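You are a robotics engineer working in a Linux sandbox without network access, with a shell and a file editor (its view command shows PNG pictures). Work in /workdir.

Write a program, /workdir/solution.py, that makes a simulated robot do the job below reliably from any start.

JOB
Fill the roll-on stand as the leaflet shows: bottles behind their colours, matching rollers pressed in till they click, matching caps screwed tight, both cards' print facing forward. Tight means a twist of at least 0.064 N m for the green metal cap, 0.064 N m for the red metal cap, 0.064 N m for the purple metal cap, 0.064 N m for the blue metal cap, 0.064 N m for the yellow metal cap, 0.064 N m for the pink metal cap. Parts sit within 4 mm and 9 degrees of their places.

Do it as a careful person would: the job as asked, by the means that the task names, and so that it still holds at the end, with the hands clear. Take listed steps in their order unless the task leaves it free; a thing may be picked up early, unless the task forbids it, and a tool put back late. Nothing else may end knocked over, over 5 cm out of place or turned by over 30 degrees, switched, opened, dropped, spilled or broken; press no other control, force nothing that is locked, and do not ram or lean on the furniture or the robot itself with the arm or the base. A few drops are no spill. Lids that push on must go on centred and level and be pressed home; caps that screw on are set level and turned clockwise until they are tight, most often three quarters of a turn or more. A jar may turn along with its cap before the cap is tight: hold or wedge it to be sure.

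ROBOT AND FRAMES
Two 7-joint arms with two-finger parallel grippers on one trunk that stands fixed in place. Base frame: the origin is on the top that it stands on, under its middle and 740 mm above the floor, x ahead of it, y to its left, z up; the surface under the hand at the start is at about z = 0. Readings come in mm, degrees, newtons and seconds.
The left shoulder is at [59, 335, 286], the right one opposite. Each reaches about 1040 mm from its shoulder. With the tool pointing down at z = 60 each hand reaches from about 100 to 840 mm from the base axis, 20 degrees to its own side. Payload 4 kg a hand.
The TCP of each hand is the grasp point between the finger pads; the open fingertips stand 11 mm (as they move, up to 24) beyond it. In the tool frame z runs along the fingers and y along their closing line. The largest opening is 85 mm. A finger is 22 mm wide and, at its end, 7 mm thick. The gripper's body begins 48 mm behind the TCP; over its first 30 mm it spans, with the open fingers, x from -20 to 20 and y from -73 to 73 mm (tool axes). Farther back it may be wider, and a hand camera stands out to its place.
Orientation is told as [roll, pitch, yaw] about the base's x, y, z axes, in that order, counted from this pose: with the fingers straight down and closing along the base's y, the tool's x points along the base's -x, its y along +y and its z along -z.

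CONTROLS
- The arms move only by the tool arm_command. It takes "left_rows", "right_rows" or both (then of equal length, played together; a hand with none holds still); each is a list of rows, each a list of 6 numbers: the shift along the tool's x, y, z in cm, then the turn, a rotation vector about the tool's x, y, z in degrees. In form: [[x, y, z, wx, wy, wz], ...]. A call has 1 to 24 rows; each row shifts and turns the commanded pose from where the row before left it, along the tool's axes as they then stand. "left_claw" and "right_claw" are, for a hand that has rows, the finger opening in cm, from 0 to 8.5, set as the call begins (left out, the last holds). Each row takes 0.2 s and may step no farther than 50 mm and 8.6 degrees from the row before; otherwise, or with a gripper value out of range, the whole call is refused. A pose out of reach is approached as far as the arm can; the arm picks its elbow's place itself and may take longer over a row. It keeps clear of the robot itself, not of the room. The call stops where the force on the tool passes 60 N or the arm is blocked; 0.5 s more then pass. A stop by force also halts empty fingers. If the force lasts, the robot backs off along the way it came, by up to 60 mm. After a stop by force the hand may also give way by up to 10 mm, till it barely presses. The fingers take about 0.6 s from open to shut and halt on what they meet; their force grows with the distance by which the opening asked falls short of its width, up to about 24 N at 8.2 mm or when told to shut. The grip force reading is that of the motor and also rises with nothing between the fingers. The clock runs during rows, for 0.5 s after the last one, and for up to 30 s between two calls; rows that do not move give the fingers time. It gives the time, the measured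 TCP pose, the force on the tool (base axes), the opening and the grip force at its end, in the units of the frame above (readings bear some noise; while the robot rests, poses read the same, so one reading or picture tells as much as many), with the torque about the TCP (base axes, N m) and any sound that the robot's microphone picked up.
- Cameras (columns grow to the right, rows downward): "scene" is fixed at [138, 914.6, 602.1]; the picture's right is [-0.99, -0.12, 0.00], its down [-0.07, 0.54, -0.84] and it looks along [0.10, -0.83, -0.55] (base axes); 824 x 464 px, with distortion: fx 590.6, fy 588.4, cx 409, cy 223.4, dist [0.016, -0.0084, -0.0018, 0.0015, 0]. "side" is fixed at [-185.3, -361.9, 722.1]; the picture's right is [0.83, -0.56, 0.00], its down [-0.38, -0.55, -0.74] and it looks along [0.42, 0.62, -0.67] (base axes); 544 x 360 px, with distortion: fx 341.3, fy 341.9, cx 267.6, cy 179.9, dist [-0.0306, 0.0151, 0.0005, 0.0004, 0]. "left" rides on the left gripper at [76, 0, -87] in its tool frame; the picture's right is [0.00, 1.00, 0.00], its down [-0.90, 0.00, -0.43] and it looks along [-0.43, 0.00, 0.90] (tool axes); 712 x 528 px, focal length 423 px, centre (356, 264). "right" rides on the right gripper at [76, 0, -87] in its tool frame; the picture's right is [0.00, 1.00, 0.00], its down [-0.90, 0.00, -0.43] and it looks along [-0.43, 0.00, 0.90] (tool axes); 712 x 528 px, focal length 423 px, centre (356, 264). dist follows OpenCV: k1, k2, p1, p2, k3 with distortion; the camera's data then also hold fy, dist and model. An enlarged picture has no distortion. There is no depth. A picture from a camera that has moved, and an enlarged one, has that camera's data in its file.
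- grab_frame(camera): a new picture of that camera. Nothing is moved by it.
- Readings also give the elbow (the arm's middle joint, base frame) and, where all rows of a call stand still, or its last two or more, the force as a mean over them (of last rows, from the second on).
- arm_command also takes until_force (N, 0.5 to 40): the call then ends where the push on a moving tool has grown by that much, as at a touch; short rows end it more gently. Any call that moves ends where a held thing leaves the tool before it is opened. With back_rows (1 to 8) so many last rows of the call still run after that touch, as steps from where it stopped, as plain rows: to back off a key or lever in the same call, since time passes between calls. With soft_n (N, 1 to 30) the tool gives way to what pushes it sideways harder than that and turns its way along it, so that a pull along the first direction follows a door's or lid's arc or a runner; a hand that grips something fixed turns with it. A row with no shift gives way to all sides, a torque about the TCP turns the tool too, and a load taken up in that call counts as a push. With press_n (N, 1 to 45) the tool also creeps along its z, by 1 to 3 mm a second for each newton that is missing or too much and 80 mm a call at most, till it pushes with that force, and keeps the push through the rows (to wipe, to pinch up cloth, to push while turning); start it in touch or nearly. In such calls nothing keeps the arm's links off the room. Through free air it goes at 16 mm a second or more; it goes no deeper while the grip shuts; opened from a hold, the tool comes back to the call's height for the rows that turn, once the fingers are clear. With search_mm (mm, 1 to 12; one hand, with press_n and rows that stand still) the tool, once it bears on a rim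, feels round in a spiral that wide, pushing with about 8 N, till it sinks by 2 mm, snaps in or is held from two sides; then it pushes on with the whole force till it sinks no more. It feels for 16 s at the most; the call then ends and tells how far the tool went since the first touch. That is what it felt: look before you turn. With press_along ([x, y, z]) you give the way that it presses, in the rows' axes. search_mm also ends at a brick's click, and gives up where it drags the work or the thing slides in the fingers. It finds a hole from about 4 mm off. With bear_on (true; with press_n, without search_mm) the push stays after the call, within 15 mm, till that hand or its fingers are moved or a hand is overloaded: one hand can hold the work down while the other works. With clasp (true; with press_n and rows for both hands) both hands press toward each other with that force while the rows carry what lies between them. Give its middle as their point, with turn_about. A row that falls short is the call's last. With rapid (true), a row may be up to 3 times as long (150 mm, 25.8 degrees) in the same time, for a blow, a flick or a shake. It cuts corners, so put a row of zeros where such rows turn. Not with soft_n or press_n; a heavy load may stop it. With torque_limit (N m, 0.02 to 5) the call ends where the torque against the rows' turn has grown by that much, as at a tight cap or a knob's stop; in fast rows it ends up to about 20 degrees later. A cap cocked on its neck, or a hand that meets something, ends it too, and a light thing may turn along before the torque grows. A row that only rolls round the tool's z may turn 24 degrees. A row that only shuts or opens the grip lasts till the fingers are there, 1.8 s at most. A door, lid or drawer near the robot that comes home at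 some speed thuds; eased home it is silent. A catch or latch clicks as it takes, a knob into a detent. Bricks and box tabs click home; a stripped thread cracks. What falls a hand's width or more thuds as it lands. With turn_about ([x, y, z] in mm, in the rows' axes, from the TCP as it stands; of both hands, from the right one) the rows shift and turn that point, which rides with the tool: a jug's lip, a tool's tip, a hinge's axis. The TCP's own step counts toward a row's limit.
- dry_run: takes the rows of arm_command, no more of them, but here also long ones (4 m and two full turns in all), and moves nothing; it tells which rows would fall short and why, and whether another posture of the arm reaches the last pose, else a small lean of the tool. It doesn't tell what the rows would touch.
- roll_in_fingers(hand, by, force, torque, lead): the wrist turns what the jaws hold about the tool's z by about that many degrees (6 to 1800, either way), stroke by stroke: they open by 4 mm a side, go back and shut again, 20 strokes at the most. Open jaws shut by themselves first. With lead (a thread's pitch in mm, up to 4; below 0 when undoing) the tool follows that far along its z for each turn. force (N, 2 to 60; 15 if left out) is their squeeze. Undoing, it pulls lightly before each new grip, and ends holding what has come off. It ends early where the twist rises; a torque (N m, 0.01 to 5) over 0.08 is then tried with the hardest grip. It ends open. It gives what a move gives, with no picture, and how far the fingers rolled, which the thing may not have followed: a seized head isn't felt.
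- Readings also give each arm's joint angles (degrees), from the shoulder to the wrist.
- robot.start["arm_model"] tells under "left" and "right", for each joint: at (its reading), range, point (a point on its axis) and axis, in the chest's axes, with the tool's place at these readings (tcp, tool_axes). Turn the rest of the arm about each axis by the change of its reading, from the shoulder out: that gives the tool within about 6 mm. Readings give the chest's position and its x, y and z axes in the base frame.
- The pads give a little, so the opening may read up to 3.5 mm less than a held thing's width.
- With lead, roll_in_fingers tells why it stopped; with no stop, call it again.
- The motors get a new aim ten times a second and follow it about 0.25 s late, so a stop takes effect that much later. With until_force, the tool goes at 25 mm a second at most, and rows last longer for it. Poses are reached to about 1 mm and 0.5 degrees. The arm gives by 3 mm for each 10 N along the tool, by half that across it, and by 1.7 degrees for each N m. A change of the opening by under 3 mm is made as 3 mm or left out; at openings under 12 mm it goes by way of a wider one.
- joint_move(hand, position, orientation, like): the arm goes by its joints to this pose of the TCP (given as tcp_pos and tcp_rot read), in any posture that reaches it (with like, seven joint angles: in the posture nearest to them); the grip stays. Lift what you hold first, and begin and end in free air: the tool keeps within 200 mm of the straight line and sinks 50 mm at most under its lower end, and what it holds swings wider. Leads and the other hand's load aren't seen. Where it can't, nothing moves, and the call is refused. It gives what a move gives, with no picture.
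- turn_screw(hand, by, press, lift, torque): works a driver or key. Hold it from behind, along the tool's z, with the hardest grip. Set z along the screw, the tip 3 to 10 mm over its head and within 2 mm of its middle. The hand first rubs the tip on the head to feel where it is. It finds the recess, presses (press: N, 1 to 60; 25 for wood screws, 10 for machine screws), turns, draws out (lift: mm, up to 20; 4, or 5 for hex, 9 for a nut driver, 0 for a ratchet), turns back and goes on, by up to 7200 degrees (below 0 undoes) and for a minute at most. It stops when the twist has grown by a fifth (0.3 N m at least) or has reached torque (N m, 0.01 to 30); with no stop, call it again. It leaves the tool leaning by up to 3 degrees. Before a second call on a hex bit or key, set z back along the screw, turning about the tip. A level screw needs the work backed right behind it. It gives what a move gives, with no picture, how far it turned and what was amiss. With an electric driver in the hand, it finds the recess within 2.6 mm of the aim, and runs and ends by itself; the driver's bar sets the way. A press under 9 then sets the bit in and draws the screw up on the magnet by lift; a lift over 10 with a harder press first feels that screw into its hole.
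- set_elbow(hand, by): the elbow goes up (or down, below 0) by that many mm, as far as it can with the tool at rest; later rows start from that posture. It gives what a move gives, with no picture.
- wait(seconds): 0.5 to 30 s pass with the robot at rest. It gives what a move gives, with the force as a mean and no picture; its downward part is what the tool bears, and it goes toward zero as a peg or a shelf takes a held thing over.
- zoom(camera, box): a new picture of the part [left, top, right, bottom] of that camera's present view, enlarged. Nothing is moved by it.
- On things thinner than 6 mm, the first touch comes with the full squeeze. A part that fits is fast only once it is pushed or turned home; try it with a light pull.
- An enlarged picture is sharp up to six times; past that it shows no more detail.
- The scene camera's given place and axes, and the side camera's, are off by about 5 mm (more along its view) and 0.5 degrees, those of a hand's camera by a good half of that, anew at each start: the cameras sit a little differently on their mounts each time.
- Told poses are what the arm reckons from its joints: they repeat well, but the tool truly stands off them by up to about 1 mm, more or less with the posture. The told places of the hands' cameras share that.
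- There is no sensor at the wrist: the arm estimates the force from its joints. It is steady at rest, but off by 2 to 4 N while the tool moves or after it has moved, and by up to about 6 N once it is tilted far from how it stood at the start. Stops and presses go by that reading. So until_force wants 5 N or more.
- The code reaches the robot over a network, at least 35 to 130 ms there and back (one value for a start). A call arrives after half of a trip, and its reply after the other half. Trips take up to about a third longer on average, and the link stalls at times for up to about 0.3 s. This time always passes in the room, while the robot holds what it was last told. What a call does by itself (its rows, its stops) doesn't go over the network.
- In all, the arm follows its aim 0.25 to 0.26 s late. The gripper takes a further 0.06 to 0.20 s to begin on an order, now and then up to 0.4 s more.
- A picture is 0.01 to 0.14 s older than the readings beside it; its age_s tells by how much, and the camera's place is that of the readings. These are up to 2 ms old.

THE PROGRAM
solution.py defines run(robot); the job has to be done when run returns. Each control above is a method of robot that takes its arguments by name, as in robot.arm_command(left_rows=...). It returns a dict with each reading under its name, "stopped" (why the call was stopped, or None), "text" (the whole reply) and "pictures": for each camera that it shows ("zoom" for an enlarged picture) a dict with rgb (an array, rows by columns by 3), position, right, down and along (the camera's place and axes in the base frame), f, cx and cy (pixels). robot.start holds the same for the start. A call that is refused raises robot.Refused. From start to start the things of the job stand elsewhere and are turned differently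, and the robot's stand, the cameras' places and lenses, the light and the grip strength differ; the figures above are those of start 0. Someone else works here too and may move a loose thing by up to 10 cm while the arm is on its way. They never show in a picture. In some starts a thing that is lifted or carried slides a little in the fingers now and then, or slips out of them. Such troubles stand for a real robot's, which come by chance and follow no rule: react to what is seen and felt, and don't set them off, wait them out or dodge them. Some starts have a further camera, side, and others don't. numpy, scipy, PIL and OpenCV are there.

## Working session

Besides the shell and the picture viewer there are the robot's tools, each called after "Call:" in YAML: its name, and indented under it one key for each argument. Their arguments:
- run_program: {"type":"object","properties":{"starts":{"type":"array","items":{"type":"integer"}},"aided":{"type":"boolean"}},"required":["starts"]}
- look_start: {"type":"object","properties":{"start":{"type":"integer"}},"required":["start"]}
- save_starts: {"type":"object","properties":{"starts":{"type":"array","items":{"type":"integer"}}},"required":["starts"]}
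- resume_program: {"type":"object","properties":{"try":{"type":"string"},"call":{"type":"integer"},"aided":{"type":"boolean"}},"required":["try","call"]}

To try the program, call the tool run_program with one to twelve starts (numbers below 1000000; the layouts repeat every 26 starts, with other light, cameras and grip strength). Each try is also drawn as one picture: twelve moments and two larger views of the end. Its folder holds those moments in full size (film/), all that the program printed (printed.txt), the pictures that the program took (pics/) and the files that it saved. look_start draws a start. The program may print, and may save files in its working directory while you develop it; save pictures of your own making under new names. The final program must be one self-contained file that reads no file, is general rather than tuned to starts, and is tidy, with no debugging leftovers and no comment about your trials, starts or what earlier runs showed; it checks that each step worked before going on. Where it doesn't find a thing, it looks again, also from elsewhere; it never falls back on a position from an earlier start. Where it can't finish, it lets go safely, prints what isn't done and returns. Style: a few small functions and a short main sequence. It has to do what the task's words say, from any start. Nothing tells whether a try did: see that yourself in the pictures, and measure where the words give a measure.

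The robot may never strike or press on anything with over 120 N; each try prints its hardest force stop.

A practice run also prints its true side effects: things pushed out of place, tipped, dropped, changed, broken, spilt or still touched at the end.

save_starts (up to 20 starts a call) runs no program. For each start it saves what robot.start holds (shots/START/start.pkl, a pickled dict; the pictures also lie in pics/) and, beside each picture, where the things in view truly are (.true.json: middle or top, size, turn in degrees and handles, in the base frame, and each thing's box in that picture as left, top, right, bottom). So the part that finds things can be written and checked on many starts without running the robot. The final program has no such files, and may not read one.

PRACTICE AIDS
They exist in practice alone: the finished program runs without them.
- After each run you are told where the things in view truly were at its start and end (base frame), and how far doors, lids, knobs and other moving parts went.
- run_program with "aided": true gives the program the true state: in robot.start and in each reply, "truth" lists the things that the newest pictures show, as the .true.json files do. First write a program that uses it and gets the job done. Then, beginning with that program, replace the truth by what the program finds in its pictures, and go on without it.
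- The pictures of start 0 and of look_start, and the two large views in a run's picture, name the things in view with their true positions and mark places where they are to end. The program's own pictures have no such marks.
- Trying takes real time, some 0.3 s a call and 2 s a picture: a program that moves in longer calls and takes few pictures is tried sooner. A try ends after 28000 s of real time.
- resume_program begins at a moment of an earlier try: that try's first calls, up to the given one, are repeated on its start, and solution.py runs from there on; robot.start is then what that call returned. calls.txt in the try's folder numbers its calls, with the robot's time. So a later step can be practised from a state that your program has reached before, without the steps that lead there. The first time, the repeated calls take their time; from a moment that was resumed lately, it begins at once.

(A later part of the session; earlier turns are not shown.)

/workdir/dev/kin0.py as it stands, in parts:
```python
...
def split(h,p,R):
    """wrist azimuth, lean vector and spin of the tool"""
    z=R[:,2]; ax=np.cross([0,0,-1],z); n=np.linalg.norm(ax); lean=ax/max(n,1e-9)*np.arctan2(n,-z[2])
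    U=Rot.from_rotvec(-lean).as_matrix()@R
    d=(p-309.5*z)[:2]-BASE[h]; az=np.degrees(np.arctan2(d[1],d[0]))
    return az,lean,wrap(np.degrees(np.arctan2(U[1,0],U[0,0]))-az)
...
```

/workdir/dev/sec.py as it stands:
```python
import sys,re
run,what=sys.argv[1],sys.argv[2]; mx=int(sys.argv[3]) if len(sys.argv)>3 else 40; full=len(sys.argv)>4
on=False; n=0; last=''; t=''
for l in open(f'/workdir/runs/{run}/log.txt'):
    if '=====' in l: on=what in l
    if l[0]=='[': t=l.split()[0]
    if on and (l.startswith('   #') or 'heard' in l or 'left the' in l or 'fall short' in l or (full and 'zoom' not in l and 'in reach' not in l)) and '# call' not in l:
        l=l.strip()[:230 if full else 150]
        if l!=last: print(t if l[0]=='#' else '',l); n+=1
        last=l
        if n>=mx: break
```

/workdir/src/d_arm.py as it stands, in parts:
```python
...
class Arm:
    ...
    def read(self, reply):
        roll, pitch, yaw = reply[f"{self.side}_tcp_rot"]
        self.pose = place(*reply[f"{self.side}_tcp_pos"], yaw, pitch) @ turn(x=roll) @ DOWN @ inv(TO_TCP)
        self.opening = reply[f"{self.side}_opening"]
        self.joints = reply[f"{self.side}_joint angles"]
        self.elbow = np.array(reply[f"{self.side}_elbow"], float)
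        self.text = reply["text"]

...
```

```bash
cd /workdir; cat /tmp/m2.txt | cut -c1-200; python3 dev/sec.py 034_start76 'deliver price' 14; cat > dev/an.py <<'EOF'
import glob,re,sys,numpy as np
for f in sorted(glob.glob(f'/workdir/runs/{sys.argv[1]}_*/log.txt')):
    L=open(f).read().split('\n'); c=lambda w:sum(w in l for l in L); step=''; ev=[]; low=0
    for l in L:
        if '=====' in l:
            if low>2: ev.append(f'{step}: {low} lowerings')
            step=l[11:].replace('deliver ',''); low=0
        if '# lowered' in l: low+=1
        if '# set down' in l: low-=1
        if 'thud' in l or 'left the tool' in l or 'crack' in l: ev.append(step+': DROP')
        if 'LOST' in l: ev.append(step+': LOST')
        if '# pressed' in l and 'False' in l: ev.append(l[5:])
        if '# seated' in l and float(l.split()[-1])<.3: ev.append('seated '+step+' '+l.split()[-1])
        if '# locate' in l and step and (not ev or ev[-1]!=step+': search'): ev.append(step+': search')
        if '# make way' in l and int(l.split()[-1])<10: ev.append(l[5:])
        if (m:=re.search(r'in hand .*\[.* (-[\d.]+)\]',l)) and float(m[1])<-2.5: ev.append(l[5:50])
        if (m:=re.search(r'# plan \w+ \w+ \w+ \d+ [\d.]+ (\d+) (-?\d+) ',l)) and m[1]+m[2]!='140': ev.append(f'{step} leeway {m[1]},{m[2]}')
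        if 'stopped' in l or 'blocked' in l: ev.append(step+' '+l[-90:])
    F=[abs(float(m[1])) for l in L if (m:=re.search(r' F(-?[\d.]+) w',l))]
    print(f.split('/')[3][4:],'cal',c('# calibrate'),'plans',c('# plan'),'noway',c('# no way'),'short',c('fall short'),'tilted',sum('# screw' in l and not l.endswith(' 0') for l in L),'maxF',max(F),ev)
EOF
python3 dev/an.py 034; python3 dev/an.py 033 | cut -c1-400
```

```text
1 bad [] t 1318 worst 25 plans 47 noway 75 dry 11 limit 0 raises 37 cpu 592
6 bad [] t 964 worst 5 plans 26 noway 0 dry 0 limit 0 raises 26 cpu 123
8 bad [] t 959 worst 18 plans 26 noway 8 dry 0 limit 0 raises 34 cpu 173
13 bad [] t 938 worst 19 plans 26 noway 1 dry 0 limit 0 raises 22 cpu 96
14 bad [] t 928 worst 22 plans 24 noway 0 dry 0 limit 0 raises 26 cpu 129
15 bad [] t 971 worst 8 plans 26 noway 7 dry 0 limit 0 raises 24 cpu 147
16 bad [] t 1213 worst 14 plans 36 noway 18 dry 4 limit 0 raises 37 cpu 180
18 bad [] t 915 worst 9 plans 25 noway 0 dry 0 limit 0 raises 19 cpu 76
19 bad [] t 938 worst 21 plans 24 noway 1 dry 0 limit 0 raises 25 cpu 73
20 bad [] t 1029 worst 15 plans 28 noway 1 dry 0 limit 0 raises 41 cpu 90
22 bad [] t 935 worst 49 plans 24 noway 1 dry 0 limit 0 raises 23 cpu 60
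23 bad [] t 910 worst 36 plans 24 noway 0 dry 0 limit 0 raises 18 cpu 40
24 bad ["the price card isn't set in"] t 877 worst 93 plans 23 noway 0 dry 0 limit 0 raises 20 cpu 43
25 bad [] t 956 worst 25 plans 26 noway 0 dry 0 limit 0 raises 23 cpu 71
[1663.8] # ===== deliver price card
[1666.8] # make way left 30 -86 104
[1670.8] # check card holder [424.  236.9   0.2] [-0.  -0.9  0.2] [0.  0.  0.4] 0.96
[1670.8] # FAILED deliver price card
[1675.7] # ===== deliver price card
[1678.9] # check card holder [423.7 236.8   0.1] [-0.3 -0.1  0.1] [ 0.  0. -0.] 0.96
[1678.9] # FAILED deliver price card
[1683.5] # ===== deliver price card
[1686.6] # check card holder [423.7 236.4   0.1] [-0.1 -0.3  0.1] [0. 0. 0.] 0.96
[1686.6] # FAILED deliver price card
start67 cal 2 plans 26 noway 6 short 0 tilted 0 maxF 23.4 ['make way right 30 -133 -39', 'make way right 30 -39 -39', 'make way right 30 -51 -13', 'make way right 30 -13 -14', 'make way right 30 -50 -38', 'make way right 30 -38 -40', 'make way right 30 -52 -12', 'make way right 30 -12 -13', 'make way right 30 -133 -28', 'make way right 30 -28 -30', 'make way right 30 -50 -30', 'make way right 30 -30 -30', 'make way right 30 -1 -1', 'make way right 30 -27 -25', 'in hand blue roller [ 0.  0. -3.] 0.83 None', 'pink roller: search', "screw green cap lled: 20.0', 'strokes: 2', 'stopped: the twist at the wrist rose to the torque asked for']", "screw red cap lled: 20.0', 'strokes: 2', 'stopped: the twist at the wrist rose to the torque asked for']", "screw purple cap lled: 20.0', 'strokes: 2', 'stopped: the twist at the wrist rose to the torque asked for']", "screw blue cap lled: 20.0', 'strokes: 2', 'stopped: the twist at the wrist rose to the torque asked for']", "screw yellow cap lled: 20.0', 'strokes: 2', 'stopped: the twist at the wrist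 rose to the torque asked for']", "screw pink cap lled: 20.0', 'strokes: 2', 'stopped: the twist at the wrist rose to the torque asked for']", 'header card: 3 lowerings']
start70 cal 2 plans 24 noway 0 short 0 tilted 0 maxF 21.8 ["screw green cap lled: 19.0', 'strokes: 2', 'stopped: the twist at the wrist rose to the torque asked for']", "screw red cap lled: 20.0', 'strokes: 2', 'stopped: the twist at the wrist rose to the torque asked for']", "screw purple cap lled: 20.0', 'strokes: 2', 'stopped: the twist at the wrist rose to the torque asked for']", "screw blue cap lled: 20.0', 'strokes: 2', 'stopped: the twist at the wrist rose to the torque asked for']", "screw yellow cap lled: 20.0', 'strokes: 2', 'stopped: the twist at the wrist rose to the torque asked for']", "screw pink cap lled: 20.0', 'strokes: 2', 'stopped: the twist at the wrist rose to the torque asked for']"]
start71 cal 2 plans 28 noway 2 short 0 tilted 0 maxF 21.4 ['make way right 30 -81 0', 'in hand pink bottle [ 0.2 -0.1 -6.5] 0.62 Non', 'in hand blue bottle [ 0.  -0.  -4.3] 0.75 Non', 'green roller: search', 'make way right 30 -43 -43', 'purple roller: 3 lowerings', 'make way right 30 -78 -77', 'make way right 30 -77 -59', 'make way right 30 -91 -78', 'make way right 30 -78 -60', "screw green cap lled: 20.0', 'strokes: 2', 'stopped: the twist at the wrist rose to the torque asked for']", "screw red cap lled: 20.0', 'strokes: 2', 'stopped: the twist at the wrist rose to the torque asked for']", "screw purple cap lled: 20.0', 'strokes: 2', 'stopped: the twist at the wrist rose to the torque asked for']", "screw blue cap lled: 20.0', 'strokes: 2', 'stopped: the twist at the wrist rose to the torque asked for']", "screw yellow cap lled: 20.0', 'strokes: 2', 'stopped: the twist at the wrist rose to the torque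 asked for']", "screw pink cap lled: 20.0', 'strokes: 2', 'stopped: the twist at the wrist rose to the torque asked for']"]
start72 cal 2 plans 25 noway 1 short 0 tilted 0 maxF 20.8 ['in hand red bottle [ 0.2  0.2 -4.1] 0.5 None', 'make way right 30 -1 -10', 'make way right 30 -10 -10', 'make way right 30 -8 -9', 'make way right 30 -80 -2', 'make way right 30 -2 -5', "screw green cap lled: 20.0', 'strokes: 2', 'stopped: the twist at the wrist rose to the torque asked for']", "screw red cap lled: 20.0', 'strokes: 2', 'stopped: the twist at the wrist rose to the torque asked for']", "screw purple cap lled: 20.0', 'strokes: 2', 'stopped: the twist at the wrist rose to the torque asked for']", "screw blue cap lled: 20.0', 'strokes: 2', 'stopped: the twist at the wrist rose to the torque asked for']", "screw yellow cap lled: 20.0', 'strokes: 2', 'stopped: the twist at the wrist rose to the torque asked for']", "screw pink cap lled: 20.0', 'strokes: 2', 'stopped: the twist at the wrist rose to the torque asked for']"]
start74 cal 2 plans 29 noway 5 short 0 tilted 0 maxF 21.7 ["screw green cap lled: 20.0', 'strokes: 2', 'stopped: the twist at the wrist rose to the torque asked for']", "screw red cap lled: 20.0', 'strokes: 2', 'stopped: the twist at the wrist rose to the torque asked for']", "screw purple cap lled: 20.0', 'strokes: 2', 'stopped: the twist at the wrist rose to the torque asked for']", "screw blue cap lled: 20.0', 'strokes: 2', 'stopped: the twist at the wrist rose to the torque asked for']", "screw yellow cap lled: 20.0', 'strokes: 2', 'stopped: the twist at the wrist rose to the torque asked for']", "screw pink cap lled: 20.0', 'strokes: 2', 'stopped: the twist at the wrist rose to the torque asked for']", 'header card: 20 lowerings']
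start76 cal 2 plans 27 noway 0 short 0 tilted 0 maxF 22.3 ['green roller: 7 lowerings', 'red roller: search', 'blue roller: 3 lowerings', "screw green cap lled: 20.0', 'strokes: 2', 'stopped: the twist at the wrist rose to the torque asked for']", "screw red cap lled: 20.0', 'strokes: 2', 'stopped: the twist at the wrist rose to the torque asked for']", "screw purple cap lled: 20.0', 'strokes: 2', 'stopped: the twist at the wrist rose to the torque asked for']", "screw blue cap lled: 20.0', 'strokes: 2', 'stopped: the twist at the wrist rose to the torque asked for']", "screw yellow cap lled: 20.0', 'strokes: 2', 'stopped: the twist at the wrist rose to the torque asked for']", "screw pink cap lled: 20.0', 'strokes: 2', 'stopped: the twist at the wrist rose to the torque asked for']"]
start77 cal 2 plans 25 noway 0 short 0 tilted 0 maxF 21.8 ['yellow roller: 3 lowerings', "screw green cap lled: 20.0', 'strokes: 2', 'stopped: the twist at the wrist rose to the torque asked for']", "screw red cap lled: 20.0', 'strokes: 2', 'stopped: the twist at the wrist rose to the torque asked for']", "screw purple cap lled: 20.0', 'strokes: 2', 'stopped: the twist at the wrist rose to the torque asked for']", "screw blue cap lled: 26.0', 'strokes: 2', 'stopped: the twist at the wrist rose to the torque asked for']", "screw yellow cap lled: 20.0', 'strokes: 2', 'stopped: the twist at the wrist rose to the torque asked for']", "screw pink cap lled: 20.0', 'strokes: 2', 'stopped: the twist at the wrist rose to the torque asked for']"]
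start84 cal 2 plans 27 noway 0 short 0 tilted 0 maxF 21.4 ["purple roller was blocked (upper arm on something outside); the commanded pose is now the measured one']", "purple roller was blocked (upper arm on something outside); the commanded pose is now the measured one']", "purple roller was blocked (upper arm on something outside); the commanded pose is now the measured one']", 'make way right 30 -89 -6', 'make way right 30 -6 1', "screw green cap lled: 20.0', 'strokes: 2', 'stopped: the twist at the wrist rose to the torque asked for']", "screw red cap lled: 20.0', 'strokes: 2', 'stopped: the twist at the wrist rose to the torque asked for']", "screw purple cap lled: 20.0', 'strokes: 2', 'stopped: the twist at the wrist rose to the torque asked for']", "screw blue cap lled: 19.0', 'strokes: 2', 'stopped: the twist at the wrist rose to the torque asked for']", "screw yellow cap lled: 20.0', 'strokes: 2', 'stopped: the twist at the wrist rose to the torque asked for']", "screw pink cap lled: 20.0', 'strokes: 2', 'stopped: the twist at the wrist rose to the torque asked for']"]
start86 cal 2 plans 27 noway 0 short 0 tilted 0 maxF 22.2 ['green roller: search', 'make way right 30 1 0', 'make way right 30 2 2', 'pink roller leeway 16,16', "screw green cap lled: 20.0', 'strokes: 2', 'stopped: the twist at the wrist rose to the torque asked for']", "screw red cap lled: 20.0', 'strokes: 2', 'stopped: the twist at the wrist rose to the torque asked for']", "screw purple cap lled: 20.0', 'strokes: 2', 'stopped: the twist at the wrist rose to the torque asked for']", "screw blue cap lled: 20.0', 'strokes: 2', 'stopped: the twist at the wrist rose to the torque asked for']", "screw yellow cap lled: 20.0', 'strokes: 2', 'stopped: the twist at the wrist rose to the torque asked for']",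 "screw pink cap lled: 20.0', 'strokes: 2', 'stopped: the twist at the wrist rose to the torque asked for']", 'make way right 30 -101 6']
start90 cal 2 plans 23 noway 0 short 0 tilted 0 maxF 21.9 ["screw green cap lled: 25.0', 'strokes: 2', 'stopped: the twist at the wrist rose to the torque asked for']", "screw red cap lled: 20.0', 'strokes: 2', 'stopped: the twist at the wrist rose to the torque asked for']", "screw purple cap lled: 20.0', 'strokes: 2', 'stopped: the twist at the wrist rose to the torque asked for']", "screw blue cap lled: 20.0', 'strokes: 2', 'stopped: the twist at the wrist rose to the torque asked for']", "screw yellow cap lled: 20.0', 'strokes: 2', 'stopped: the twist at the wrist rose to the torque asked for']", "screw pink cap lled: 20.0', 'strokes: 2', 'stopped: the twist at the wrist rose to the torque asked for']"]
start94 cal 2 plans 40 noway 10 short 3 tilted 0 maxF 21.9 ['make way right 30 12 7', 'make way right 30 -127 9', 'make way right 30 -123 8', 'pink roller leeway 14,-8', 'make way right 30 -9 -10', 'make way right 30 -10 -11', 'make way right 30 2 3', 'make way right 30 -28 -11', 'make way right 30 -11 -11', 'make way right 30 -11 -11', 'make way right 30 -11 -11', 'make way right 30 -11 -11', 'make way right 30 -11 -11', 'make way right 30 -45 -46', 'make way right 30 -46 -46', 'make way right 30 -133 -45', 'make way right 30 -45 -45', 'make way right 30 -123 -5', 'make way right 30 8 8', 'make way right 30 -111 -14', 'make way right 30 -14 -15', 'make way right 30 -23 -7', 'make way right 30 -6 -6', "screw green cap lled: 20.0', 'strokes: 2', 'stopped: the twist at the wrist rose to the torque asked for']", "screw red cap lled: 20.0', 'strokes: 2', 'stopped: the twist at the wrist rose to the torque asked for']", "screw purple cap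 lled: 20.0', 'strokes: 2', 'stopped: the twist at the wrist rose to the torque asked for']", "screw blue cap lled: 20.0', 'strokes: 2', 'stopped: the twist at the wrist rose to the torque asked for']", "screw yellow cap lled: 20.0', 'strokes: 2', 'stopped: the twist at the wrist rose to the torque asked for']", "screw pink cap lled: 20.0', 'strokes: 2', 'stopped: the twist at the wrist rose to the torque asked for']"]
start99 cal 2 plans 28 noway 4 short 10 tilted 3 maxF 23.2 ['blue bottle: search', 'make way right 30 -112 -76', 'make way right 30 -76 -76', 'make way right 30 -94 -42', 'make way right 30 -42 -42', "screw red cap lled: 20.0', 'strokes: 2', 'stopped: the twist at the wrist rose to the torque asked for']", "screw purple cap lled: 20.0', 'strokes: 2', 'stopped: the twist at the wrist rose to the torque asked for']", "screw pink cap lled: 20.0', 'strokes: 2', 'stopped: the twist at the wrist rose to the torque asked for']"]
start52 cal 1 plans 26 noway 0 short 12 tilted 0 maxF 20.8 ['red bottle leeway 14,6', 'seated blue bottle 0.0', 'green roller: 3 lowerings', 'red roller: 3 lowerings', "screw green cap lled: 29.0', 'strokes: 2', 'stopped: the twist at the wrist rose to the torque asked for']", "screw red cap lled: 26.0', 'strokes: 2', 'stopped: the twist at the wrist rose to the torque asked for']", "screw purple 
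start53 cal 1 plans 37 noway 8 short 15 tilted 0 maxF 21.9 ['purple bottle leeway 8,0', 'green roller leeway 14,-6', 'purple roller: 3 lowerings', 'blue roller leeway 14,6', 'yellow roller: 3 lowerings', 'pink roller: search', "screw green cap lled: 20.0', 'strokes: 2', 'stopped: the twist at the wrist rose to the torque asked for']", "screw red cap lled: 20.0', 'strokes: 2', 'stopped: the twist a
start54 cal 1 plans 30 noway 0 short 20 tilted 0 maxF 21.9 ['blue bottle: search', 'seated blue bottle 0.0', "green roller was blocked (upper arm on something outside); the commanded pose is now the measured one']", "green roller was blocked (upper arm on something outside); the commanded pose is now the measured one']", "green roller was blocked (upper arm on something outside); the commanded pos
start56 cal 1 plans 27 noway 0 short 12 tilted 0 maxF 21.5 ['pink roller leeway 14,6', 'pink roller: 3 lowerings', "screw green cap lled: 20.0', 'strokes: 2', 'stopped: the twist at the wrist rose to the torque asked for']", "screw red cap lled: 20.0', 'strokes: 2', 'stopped: the twist at the wrist rose to the torque asked for']", "screw purple cap lled: 20.0', 'strokes: 2', 'stopped: the twist at
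start58 cal 1 plans 25 noway 1 short 21 tilted 0 maxF 22.1 ['red bottle: search', 'red bottle leeway 14,6', "screw green cap lled: 20.0', 'strokes: 2', 'stopped: the twist at the wrist rose to the torque asked for']", "screw red cap lled: 20.0', 'strokes: 2', 'stopped: the twist at the wrist rose to the torque asked for']", "screw purple cap lled: 20.0', 'strokes: 2', 'stopped: the twist at the wr
start60 cal 1 plans 27 noway 25 short 25 tilted 2 maxF 21.5 ['make way right 30 -13 -12', 'make way right 30 -7 7', 'make way right 30 4 3', 'make way right 30 -9 -10', 'make way right 30 -19 -18', "screw red cap lled: 20.0', 'strokes: 2', 'stopped: the twist at the wrist rose to the torque asked for']", "screw purple cap lled: 20.0', 'strokes: 2', 'stopped: the twist at the wrist rose to the torq
start63 cal 2 plans 40 noway 51 short 98 tilted 1 maxF 23.4 ["screw green cap lled: 20.0', 'strokes: 2', 'stopped: the twist at the wrist rose to the torque asked for']", "screw red cap lled: 20.0', 'strokes: 2', 'stopped: the twist at the wrist rose to the torque asked for']", "screw purple cap lled: 20.0', 'strokes: 2', 'stopped: the twist at the wrist rose to the torque asked for']", "screw blu
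start64 cal 1 plans 24 noway 0 short 15 tilted 0 maxF 21.8 ['seated red bottle 0.29', 'green roller: 3 lowerings', 'yellow roller: search', "screw green cap lled: 20.0', 'strokes: 2', 'stopped: the twist at the wrist rose to the torque asked for']", "screw red cap lled: 20.0', 'strokes: 2', 'stopped: the twist at the wrist rose to the torque asked for']", "screw blue cap lled: 19.0', 'strokes: 2',
start65 cal 1 plans 31 noway 0 short 13 tilted 0 maxF 21.3 ['seated pink bottle 0.0', 'seated purple bottle 0.0', 'seated red bottle 0.0', 'seated pink cap 0.21', "screw green cap lled: 20.0', 'strokes: 2', 'stopped: the twist at the wrist rose to the torque asked for']", "screw red cap lled: 11.0', 'strokes: 2', 'stopped: the twist at the wrist rose to the torque asked for']", "screw purple cap l
start66 cal 1 plans 27 noway 0 short 13 tilted 0 maxF 23.0 ['in hand yellow bottle [-0.1 -0.2 -2.8] 0.92 N', 'red roller: search', 'blue roller  arm was blocked (arm near the robot\'s body); the commanded pose is now the measured one"]', "screw green cap lled: 20.0', 'strokes: 2', 'stopped: the twist at the wrist rose to the torque asked for']", "screw red cap lled: 20.0', 'strokes: 2', 'stopped: 
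start68 cal 2 plans 51 noway 86 short 87 tilted 0 maxF 20.6 ['pink roller leeway 14,-6', 'make way right 30 1 -1', 'make way right 30 -11 -10', "screw green cap lled: 20.0', 'strokes: 2', 'stopped: the twist at the wrist rose to the torque asked for']", "screw red cap lled: 20.0', 'strokes: 2', 'stopped: the twist at the wrist rose to the torque asked for']", "screw purple cap lled: 20.0', 'stroke
start73 cal 1 plans 21 noway 3 short 8 tilted 2 maxF 34.9 ['in hand purple bottle [ -0.    0.1 -11.7] 0.7', 'purple bottle s was asked; the commanded pose now lies on the row\'s line, as far along as the tool got"]', 'purple bottle: search', 'purple bottle: 16 lowerings', 'red bottle: search', 'blue bottle: search', 'green roller: 3 lowerings', "screw green cap lled: 20.0', 'strokes: 2', 'stopped:
```

```bash
cd /workdir; ls; wc -l src/*.py; cat build.sh; cat dev/hooks.py
```

```text
__pycache__
build.sh
dev
pics
runs
shots
solution.py
src
start0
   92 src/a_base.py
  118 src/b_things.py
  184 src/c_vision.py
  231 src/d_arm.py
  158 src/e_cell.py
  208 src/f_scene.py
  240 src/g_job.py
  134 src/h_steps.py
    6 src/i_main.py
 1371 total
#!/bin/bash
cd /workdir; cat src/[a-y]_*.py "$@" dev/hooks.py > solution.py; python3 -m py_compile solution.py


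import time as _t, pickle as _pk
np.set_printoptions(precision=1, suppress=True, linewidth=200)
LIMIT=globals().get('LIMIT',3300)
class _Spy:
    def __init__(s, robot): s.r=robot; s.start=robot.start; s.t=0; s.n=0; s.t0=_t.time(); s.log=open('log.txt','w'); s.truth={}; s.last=None; s.Refused=robot.Refused
    def __getattr__(s, name):
        def call(**k):
            if s.n>4500 or _t.time()-s.t0>LIMIT: print('WATCHDOG'); raise SystemExit
            t=_t.time(); r=getattr(s.r,name)(**k); s.t=r.get('time',s.t)
            s.last=r if 'left_moment' in r else getattr(s,'last',None); s.n+=1; side=k.get('hand') or ('left' if 'left_rows' in k else 'right')
            extra=[l[:260] for l in r['text'].split('\n') if not l.startswith(('left_','right_','chest','time','left joints','right joints','hardest','stops so','right hand out of reach, app','left hand out of reach, app'))]
            if name in('zoom','grab_frame'): line=f"{k}"
            elif name=='dry_run': line=side[0]+' '+r['text'][:200]
            else: line=f"{side[0]} n{len(k.get(side+'_rows',[]))} p{np.array(r[side+'_tcp_pos'])} r{np.array(r[side+'_tcp_rot']).round()} F{r[side+'_contact_force'][2]} w{r[side+'_opening']} J{np.array(r[side+'_joint angles']).round()} { {a:b for a,b in k.items() if 'rows' not in a} or ''} {extra or ''}"
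            s.log.write(f"[{s.t:.1f}] {name[:5]} {line}\n"); s.log.flush()
            for x in r.get('truth') or []: s.truth[x['name']]=x
            return r
        return call
_run=run
def run(robot):
    global SPY
    if 'arm_model' in robot.start and robot.start.get('time',0)<1: _pk.dump(robot.start,open('start.pkl','wb'))
    SPY=_Spy(robot); t=_t.time(); c=_t.process_time()
    try:
        _run(SPY); job=globals().get('JOB')
        if job and job.stand.pose is not None: job.face(job.stand.points(), 400, slant=35, side=bearing(-job.stand.pose[:3, 1]), through=job.things).picture(job.stand.points(), 90)
    except Exception:
        import traceback; print(traceback.format_exc()[-700:])
    finally: print('real',round(_t.time()-t),'cpu',round(_t.process_time()-c))
def note(*a):
    SPY.log.write('   # '+' '.join(map(str,a))+'\n'); SPY.log.flush()

def save(job,f=None):
    st=dict(poses={t.name:t.pose for t in job.things},off={a.side:a.camera.offset for a in job.arms},slip={a.side:a.slip for a in job.arms},
        things={t.name:(t.base and t.base.name,t.local,t.last_seen) for t in job.things},gains={a.side:a.camera.gains for a in job.arms},
        aim={a.side:(a.aim,a.claw) for a in job.arms},ready=[a.side for a in job.ready])
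    _pk.dump(st,open(f or f'state{SPY.n}.pkl','wb')); note('call',SPY.n)
def _true(thing):
    n=thing.name.replace('bottle','roll-on bottle').replace('roller','roller insert').replace('cap','metal cap')
    return SPY.truth.get(n)
def true_in_hand(arm,thing,held):
    t=_true(thing)
    return t and ('true',apply(inv(arm.pose),t['centre'])-held[:3,3],t['tilt'])
def true_turn(arm,cap):
    if not SPY.truth or cap.colours[0] not in('green','red'): return ''
    arm.picture(apply(arm.pose,[(0,0,0)]),60); c=_true(cap); b=SPY.truth[cap.colours[0]+' roll-on bottle']
    return c and (c['centre'][2],wrap(c['yaw']-b['yaw']),b['yaw'],SPY.truth['roll-on stand']['yaw'])
def logged(job,step,t):
    globals()['JOB']=job
    if not globals().get('SAVED'): save(job,'found.pkl'); globals()['SAVED']=1
    note('=====',step.__name__,t.name); save(job); ok=step(t)
    if not ok: note('FAILED',step.__name__,t.name); print('failed',step.__name__,t.name,round(SPY.t))
    return ok

def moment(arm): return SPY.last and ('M',[round(float(x),3) for x in SPY.last[arm.side+'_moment']],'F',SPY.last[arm.side+'_contact_force'])
```

```bash
cd /workdir; cat src/a_base.py src/b_things.py
```

```text
"""Fills the roll-on stand: bottles, rollers, caps, then the two cards.

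Lengths are in mm and angles in degrees. A pose is a 4x4 matrix in the base frame. A hand's pose
has the tool's axes and its origin at the fingertips. A part's pose has its origin at the part's
middle and its z along the axis that ends up pointing up.
"""
from dataclasses import dataclass
from itertools import chain, combinations, groupby, islice, pairwise, product

import cv2
import numpy as np
from numpy.linalg import inv, norm
from scipy.optimize import least_squares

# ---------------------------------------------------------------- geometry

UP = np.array([0.0, 0.0, 1.0])
DOWN = np.diag([-1.0, 1.0, -1.0, 1.0])


def shift(x=0.0, y=0.0, z=0.0):
    pose = np.eye(4)
    pose[:3, 3] = x, y, z
    return pose


def turn(x=0.0, y=0.0, z=0.0):
    """The turn with this rotation vector."""
    pose = np.eye(4)
    pose[:3, :3] = cv2.Rodrigues(np.radians([x, y, z]))[0]
    return pose


def place(x, y, z, yaw=0.0, pitch=0.0):
    return shift(x, y, z) @ turn(z=yaw) @ turn(y=pitch)


def above(pose, height):
    return shift(z=height) @ pose


def nudged(pose, by, turned):
    """The pose shifted, and turned about its own origin, along the axes that it is given in."""
    return shift(*(pose[:3, 3] + by)) @ turned @ shift(*-pose[:3, 3]) @ pose


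def swung(pose, angle):
    """The pose turned about the vertical through its origin."""
    return nudged(pose, 0, turn(z=angle))


def rotation_vector(pose):
    return np.degrees(cv2.Rodrigues(pose[:3, :3])[0].ravel())


def apply(pose, points):
    return np.asarray(points) @ pose[:3, :3].T + pose[:3, 3]


def wrap(angle):
    return (angle + 180) % 360 - 180


def bearing(vector):
    return np.degrees(np.arctan2(vector[1], vector[0]))


def heading(angle):
    return np.array([np.cos(np.radians(angle)), np.sin(np.radians(angle)), 0.0])


def cost_of(option):
    return option[0]


def grid(*axes):
    return np.array(list(product(*axes)), float)


def balls(centres, radius):
    return np.c_[centres, np.broadcast_to(radius, len(centres))]


def box(width, depth, low, high):
    return grid((-width / 2, width / 2), (-depth / 2, depth / 2), (low, high))


def revolved(*rings):
    """Points on rings (radius, z) about the z axis."""
    return np.array([radius * heading(a) + z * UP for radius, z in rings for a in range(0, 360, 15)])


# ---------------------------------------------------------------- the things of the job

# For each colour: its hue, how far from that it may lie, and its least saturation.
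HUES = {"green": (141, 22, 0.3), "red": (0, 10, 0.4), "purple": (274, 22, 0.36), "blue": (218, 20, 0.42),
        "yellow": (49, 8, 0.57), "pink": (335, 12, 0.3), "wood": (31, 11, 0.3)}
COLOURS = ("green", "red", "purple", "blue", "yellow", "pink")


@dataclass(eq=False)
class Kind:
    name: str
    pieces: np.ndarray  # convex sets of points that show in colour
    solid: np.ndarray  # balls that cover it
    rests: tuple = ()  # the heights and pitches at which it can rest on the table
    turns: int = 1  # in how many turns about its z it counts as the same
    grips: list = ()  # hand poses in its frame
    width: float = 0
    length: float = 0
    depth: float = 0  # how far it goes into or over its seat

    def opening(self, grip):
        return self.length if abs(grip[2, 1]) > 0.7 else self.width


def pieces(*sets):
    return np.array([np.resize(points, (max(map(len, sets)), 3)) for points in sets])


def slab(width, depth, heights, radius):
    """Balls that fill a rectangle at each of the heights."""
    sides = [np.linspace(-1, 1, int(s / radius / 1.3) + 1) * max(s / 2 - 0.7 * radius, 0) for s in (width, depth)]
    return balls(grid(*sides, heights), radius)


def round_grips(radius, bite, middle, leans):
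    """Grips from above and, for a part that lies, such that the fingers just clear the table."""
    grips = []
    for lean in leans:
        rise = max(0.6 + 11 * abs(heading(lean)[0]) - radius, -6) if abs(lean) > 30 else 0
        along = bite - rise * np.tan(np.radians(abs(lean))) if abs(lean) < 60 else middle
        grips.append(place(np.sign(lean) * rise, 0, along, 0, lean) @ DOWN)
    return grips


def end_grips(radius):
    """Grips on both ends of a part that lies, with the corners of the fingertips."""
    return [turn(x=side) @ shift(corner * (11 - 0.6 * radius), 0, 0.55 * radius) for side in (90, -90) for corner in (1, -1)]


def card_grips(bite):
    return [place(0, 0, bite, yaw, lean) @ DOWN for yaw in (0, 180) for lean in (0, 20, -20, 35, -35)]


ASLANT, ACROSS = (-35, -45, -55), (-70, -90, -110, 70, 90, 110, 125, 140)
BAND_NORMALS = np.array([heading(corner + a) for corner in range(0, 360, 90) for a in (0.1, 30, 60, 89.9)] * 2)
BAND = 8.05 * np.sign(BAND_NORMALS) + 2.05 * BAND_NORMALS + np.repeat([-5.4 * UP, 15.4 * UP], 16, 0)
BOTTLE = Kind("bottle", pieces(BAND),
              balls(grid((0,), (0,), (-22, -9, 3, 14, 26)), (14, 14, 14, 14, 8)), ((33.5, 0), (10, 90)),
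              4, round_grips(10, 4.5, 0, (0, 20, -20, 35) + ASLANT + ACROSS), 20, 67, 24)
ROLLER = Kind("roller", pieces(revolved((3.5, -9.9), (4.4, -8.5), (6, -3), (6, 5.4), (4.7, 6.9))),
              balls(grid((0,), (0,), (-4, 4)), 7), ((6.1, 90),),
              24, round_grips(6.1, -1, 2, ASLANT + ACROSS) + end_grips(6.1), 12.4, 20, 5)
CAP = Kind("cap", pieces(revolved((9.3, -15.1), (9.25, 13.7), (7.75, 15.1))),
           balls(grid((0,), (0,), (-7, 0, 6)), 11.3), ((15, 0), (9.5, 90)),
           24, round_grips(9.5, -3, 0, (0, 20, -20, 35) + ASLANT + ACROSS) + end_grips(9.5), 18.7, 30, 20)
HEADER = Kind("card", (), slab(140, 2, range(-68, 70, 8), 7), grips=card_grips(59), width=2, depth=24)
PRICE = Kind("card", pieces(box(90, 2, -27, 27)), slab(90, 2, range(-20, 21, 8), 7),
             grips=card_grips(20), width=2, depth=24)
RACK = Kind("rack", pieces(box(104, 64, 18, 18)), slab(104, 64, (9,), 11), ((0, 0),))

# The holder's and the stand's frames lie on the table under their middles, y toward their backs.
HOLDER = Kind("holder", pieces(box(90, 2, 30, 59) - (0, 17, 0), box(160, 66, 0, 30)), slab(160, 66, (9, 21), 11), ((0, 0),))
STAND_TOP, PITCH = 32.0, 2.0
POCKETS = dict(zip(COLOURS, grid((26, -22), (-48, 0, 48))[:, ::-1]))
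LABELS = np.array([grid((x - 17, x + 17), (y - 27, y - 15), (STAND_TOP,)) for x, y in POCKETS.values()])
STAND = Kind("stand", LABELS, slab(160, 136, (10, 22), 11))

# The leaflet's frame lies on the table under the middle of its lower edge, y toward the wall. Its
# solid takes in the wall. BESIDE is where the neighbours on either side may keep their things.
SHEET = turn(x=60)
PANEL = apply(SHEET, [np.vstack([box(26, 9, 0, 0), revolved((7, 0)) + (0, 15, 0)]) + (x, y, 0)
                      for y in (74, 37.5) for x in (88, 124.5, 161)])
LEAFLET = Kind("leaflet", PANEL, np.vstack([
    balls(apply(SHEET, grid(range(-198, 199, 22), range(20, 300, 21), (-12,))), 19), balls([(0, 100225, 300)], 100000)]))
BESIDE = np.vstack([balls(apply(SHEET, grid(range(-600, -389, 30), range(10, 300, 30), (-12,))), 24),
                    balls(apply(SHEET, grid([*range(-900, -620, 55), *range(660, 900, 55)], range(0, 300, 55), (-20,))), 45),
                    balls(grid(range(-595, -414, 30), range(-275, -120, 30), (22,)), 24),
                    balls(grid(range(-800, -599, 50), (-235, -185, -135), (45,)), 45)])
WORKPLACE = np.array([(-470, -560), (520, 120)])
TABLE = np.array([(-800, -640), (800, 225)])


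class Thing:
    """A thing and where it is: by itself, or on the thing that it stands in."""

    def __init__(self, kind, *colours, name=None, base=None, local=None, seat=None):
        self.kind, self.colours, self.name = kind, colours, name or f"{colours[0]} {kind.name}"
        self.base, self.local, self.seat, self.last_seen = base, local, seat, np.array([300.0, 0, 0])
        self.turned = 0.0  # how far a cap has been screwed on

    @property
    def pose(self):
        if self.base is None:
            return self.local
        return None if self.base.pose is None else self.base.pose @ self.local

    def put(self, pose, base=None):
        self.base, self.local = base, pose if base is None else inv(base.pose) @ pose
        if pose is not None:
            self.last_seen = pose[:3, 3]

    def points(self):
        return apply(self.pose, self.kind.pieces)

    def solid(self, pose=None):
        return balls(apply(self.pose if pose is None else pose, self.kind.solid[:, :3]), self.kind.solid[:, 3])
```

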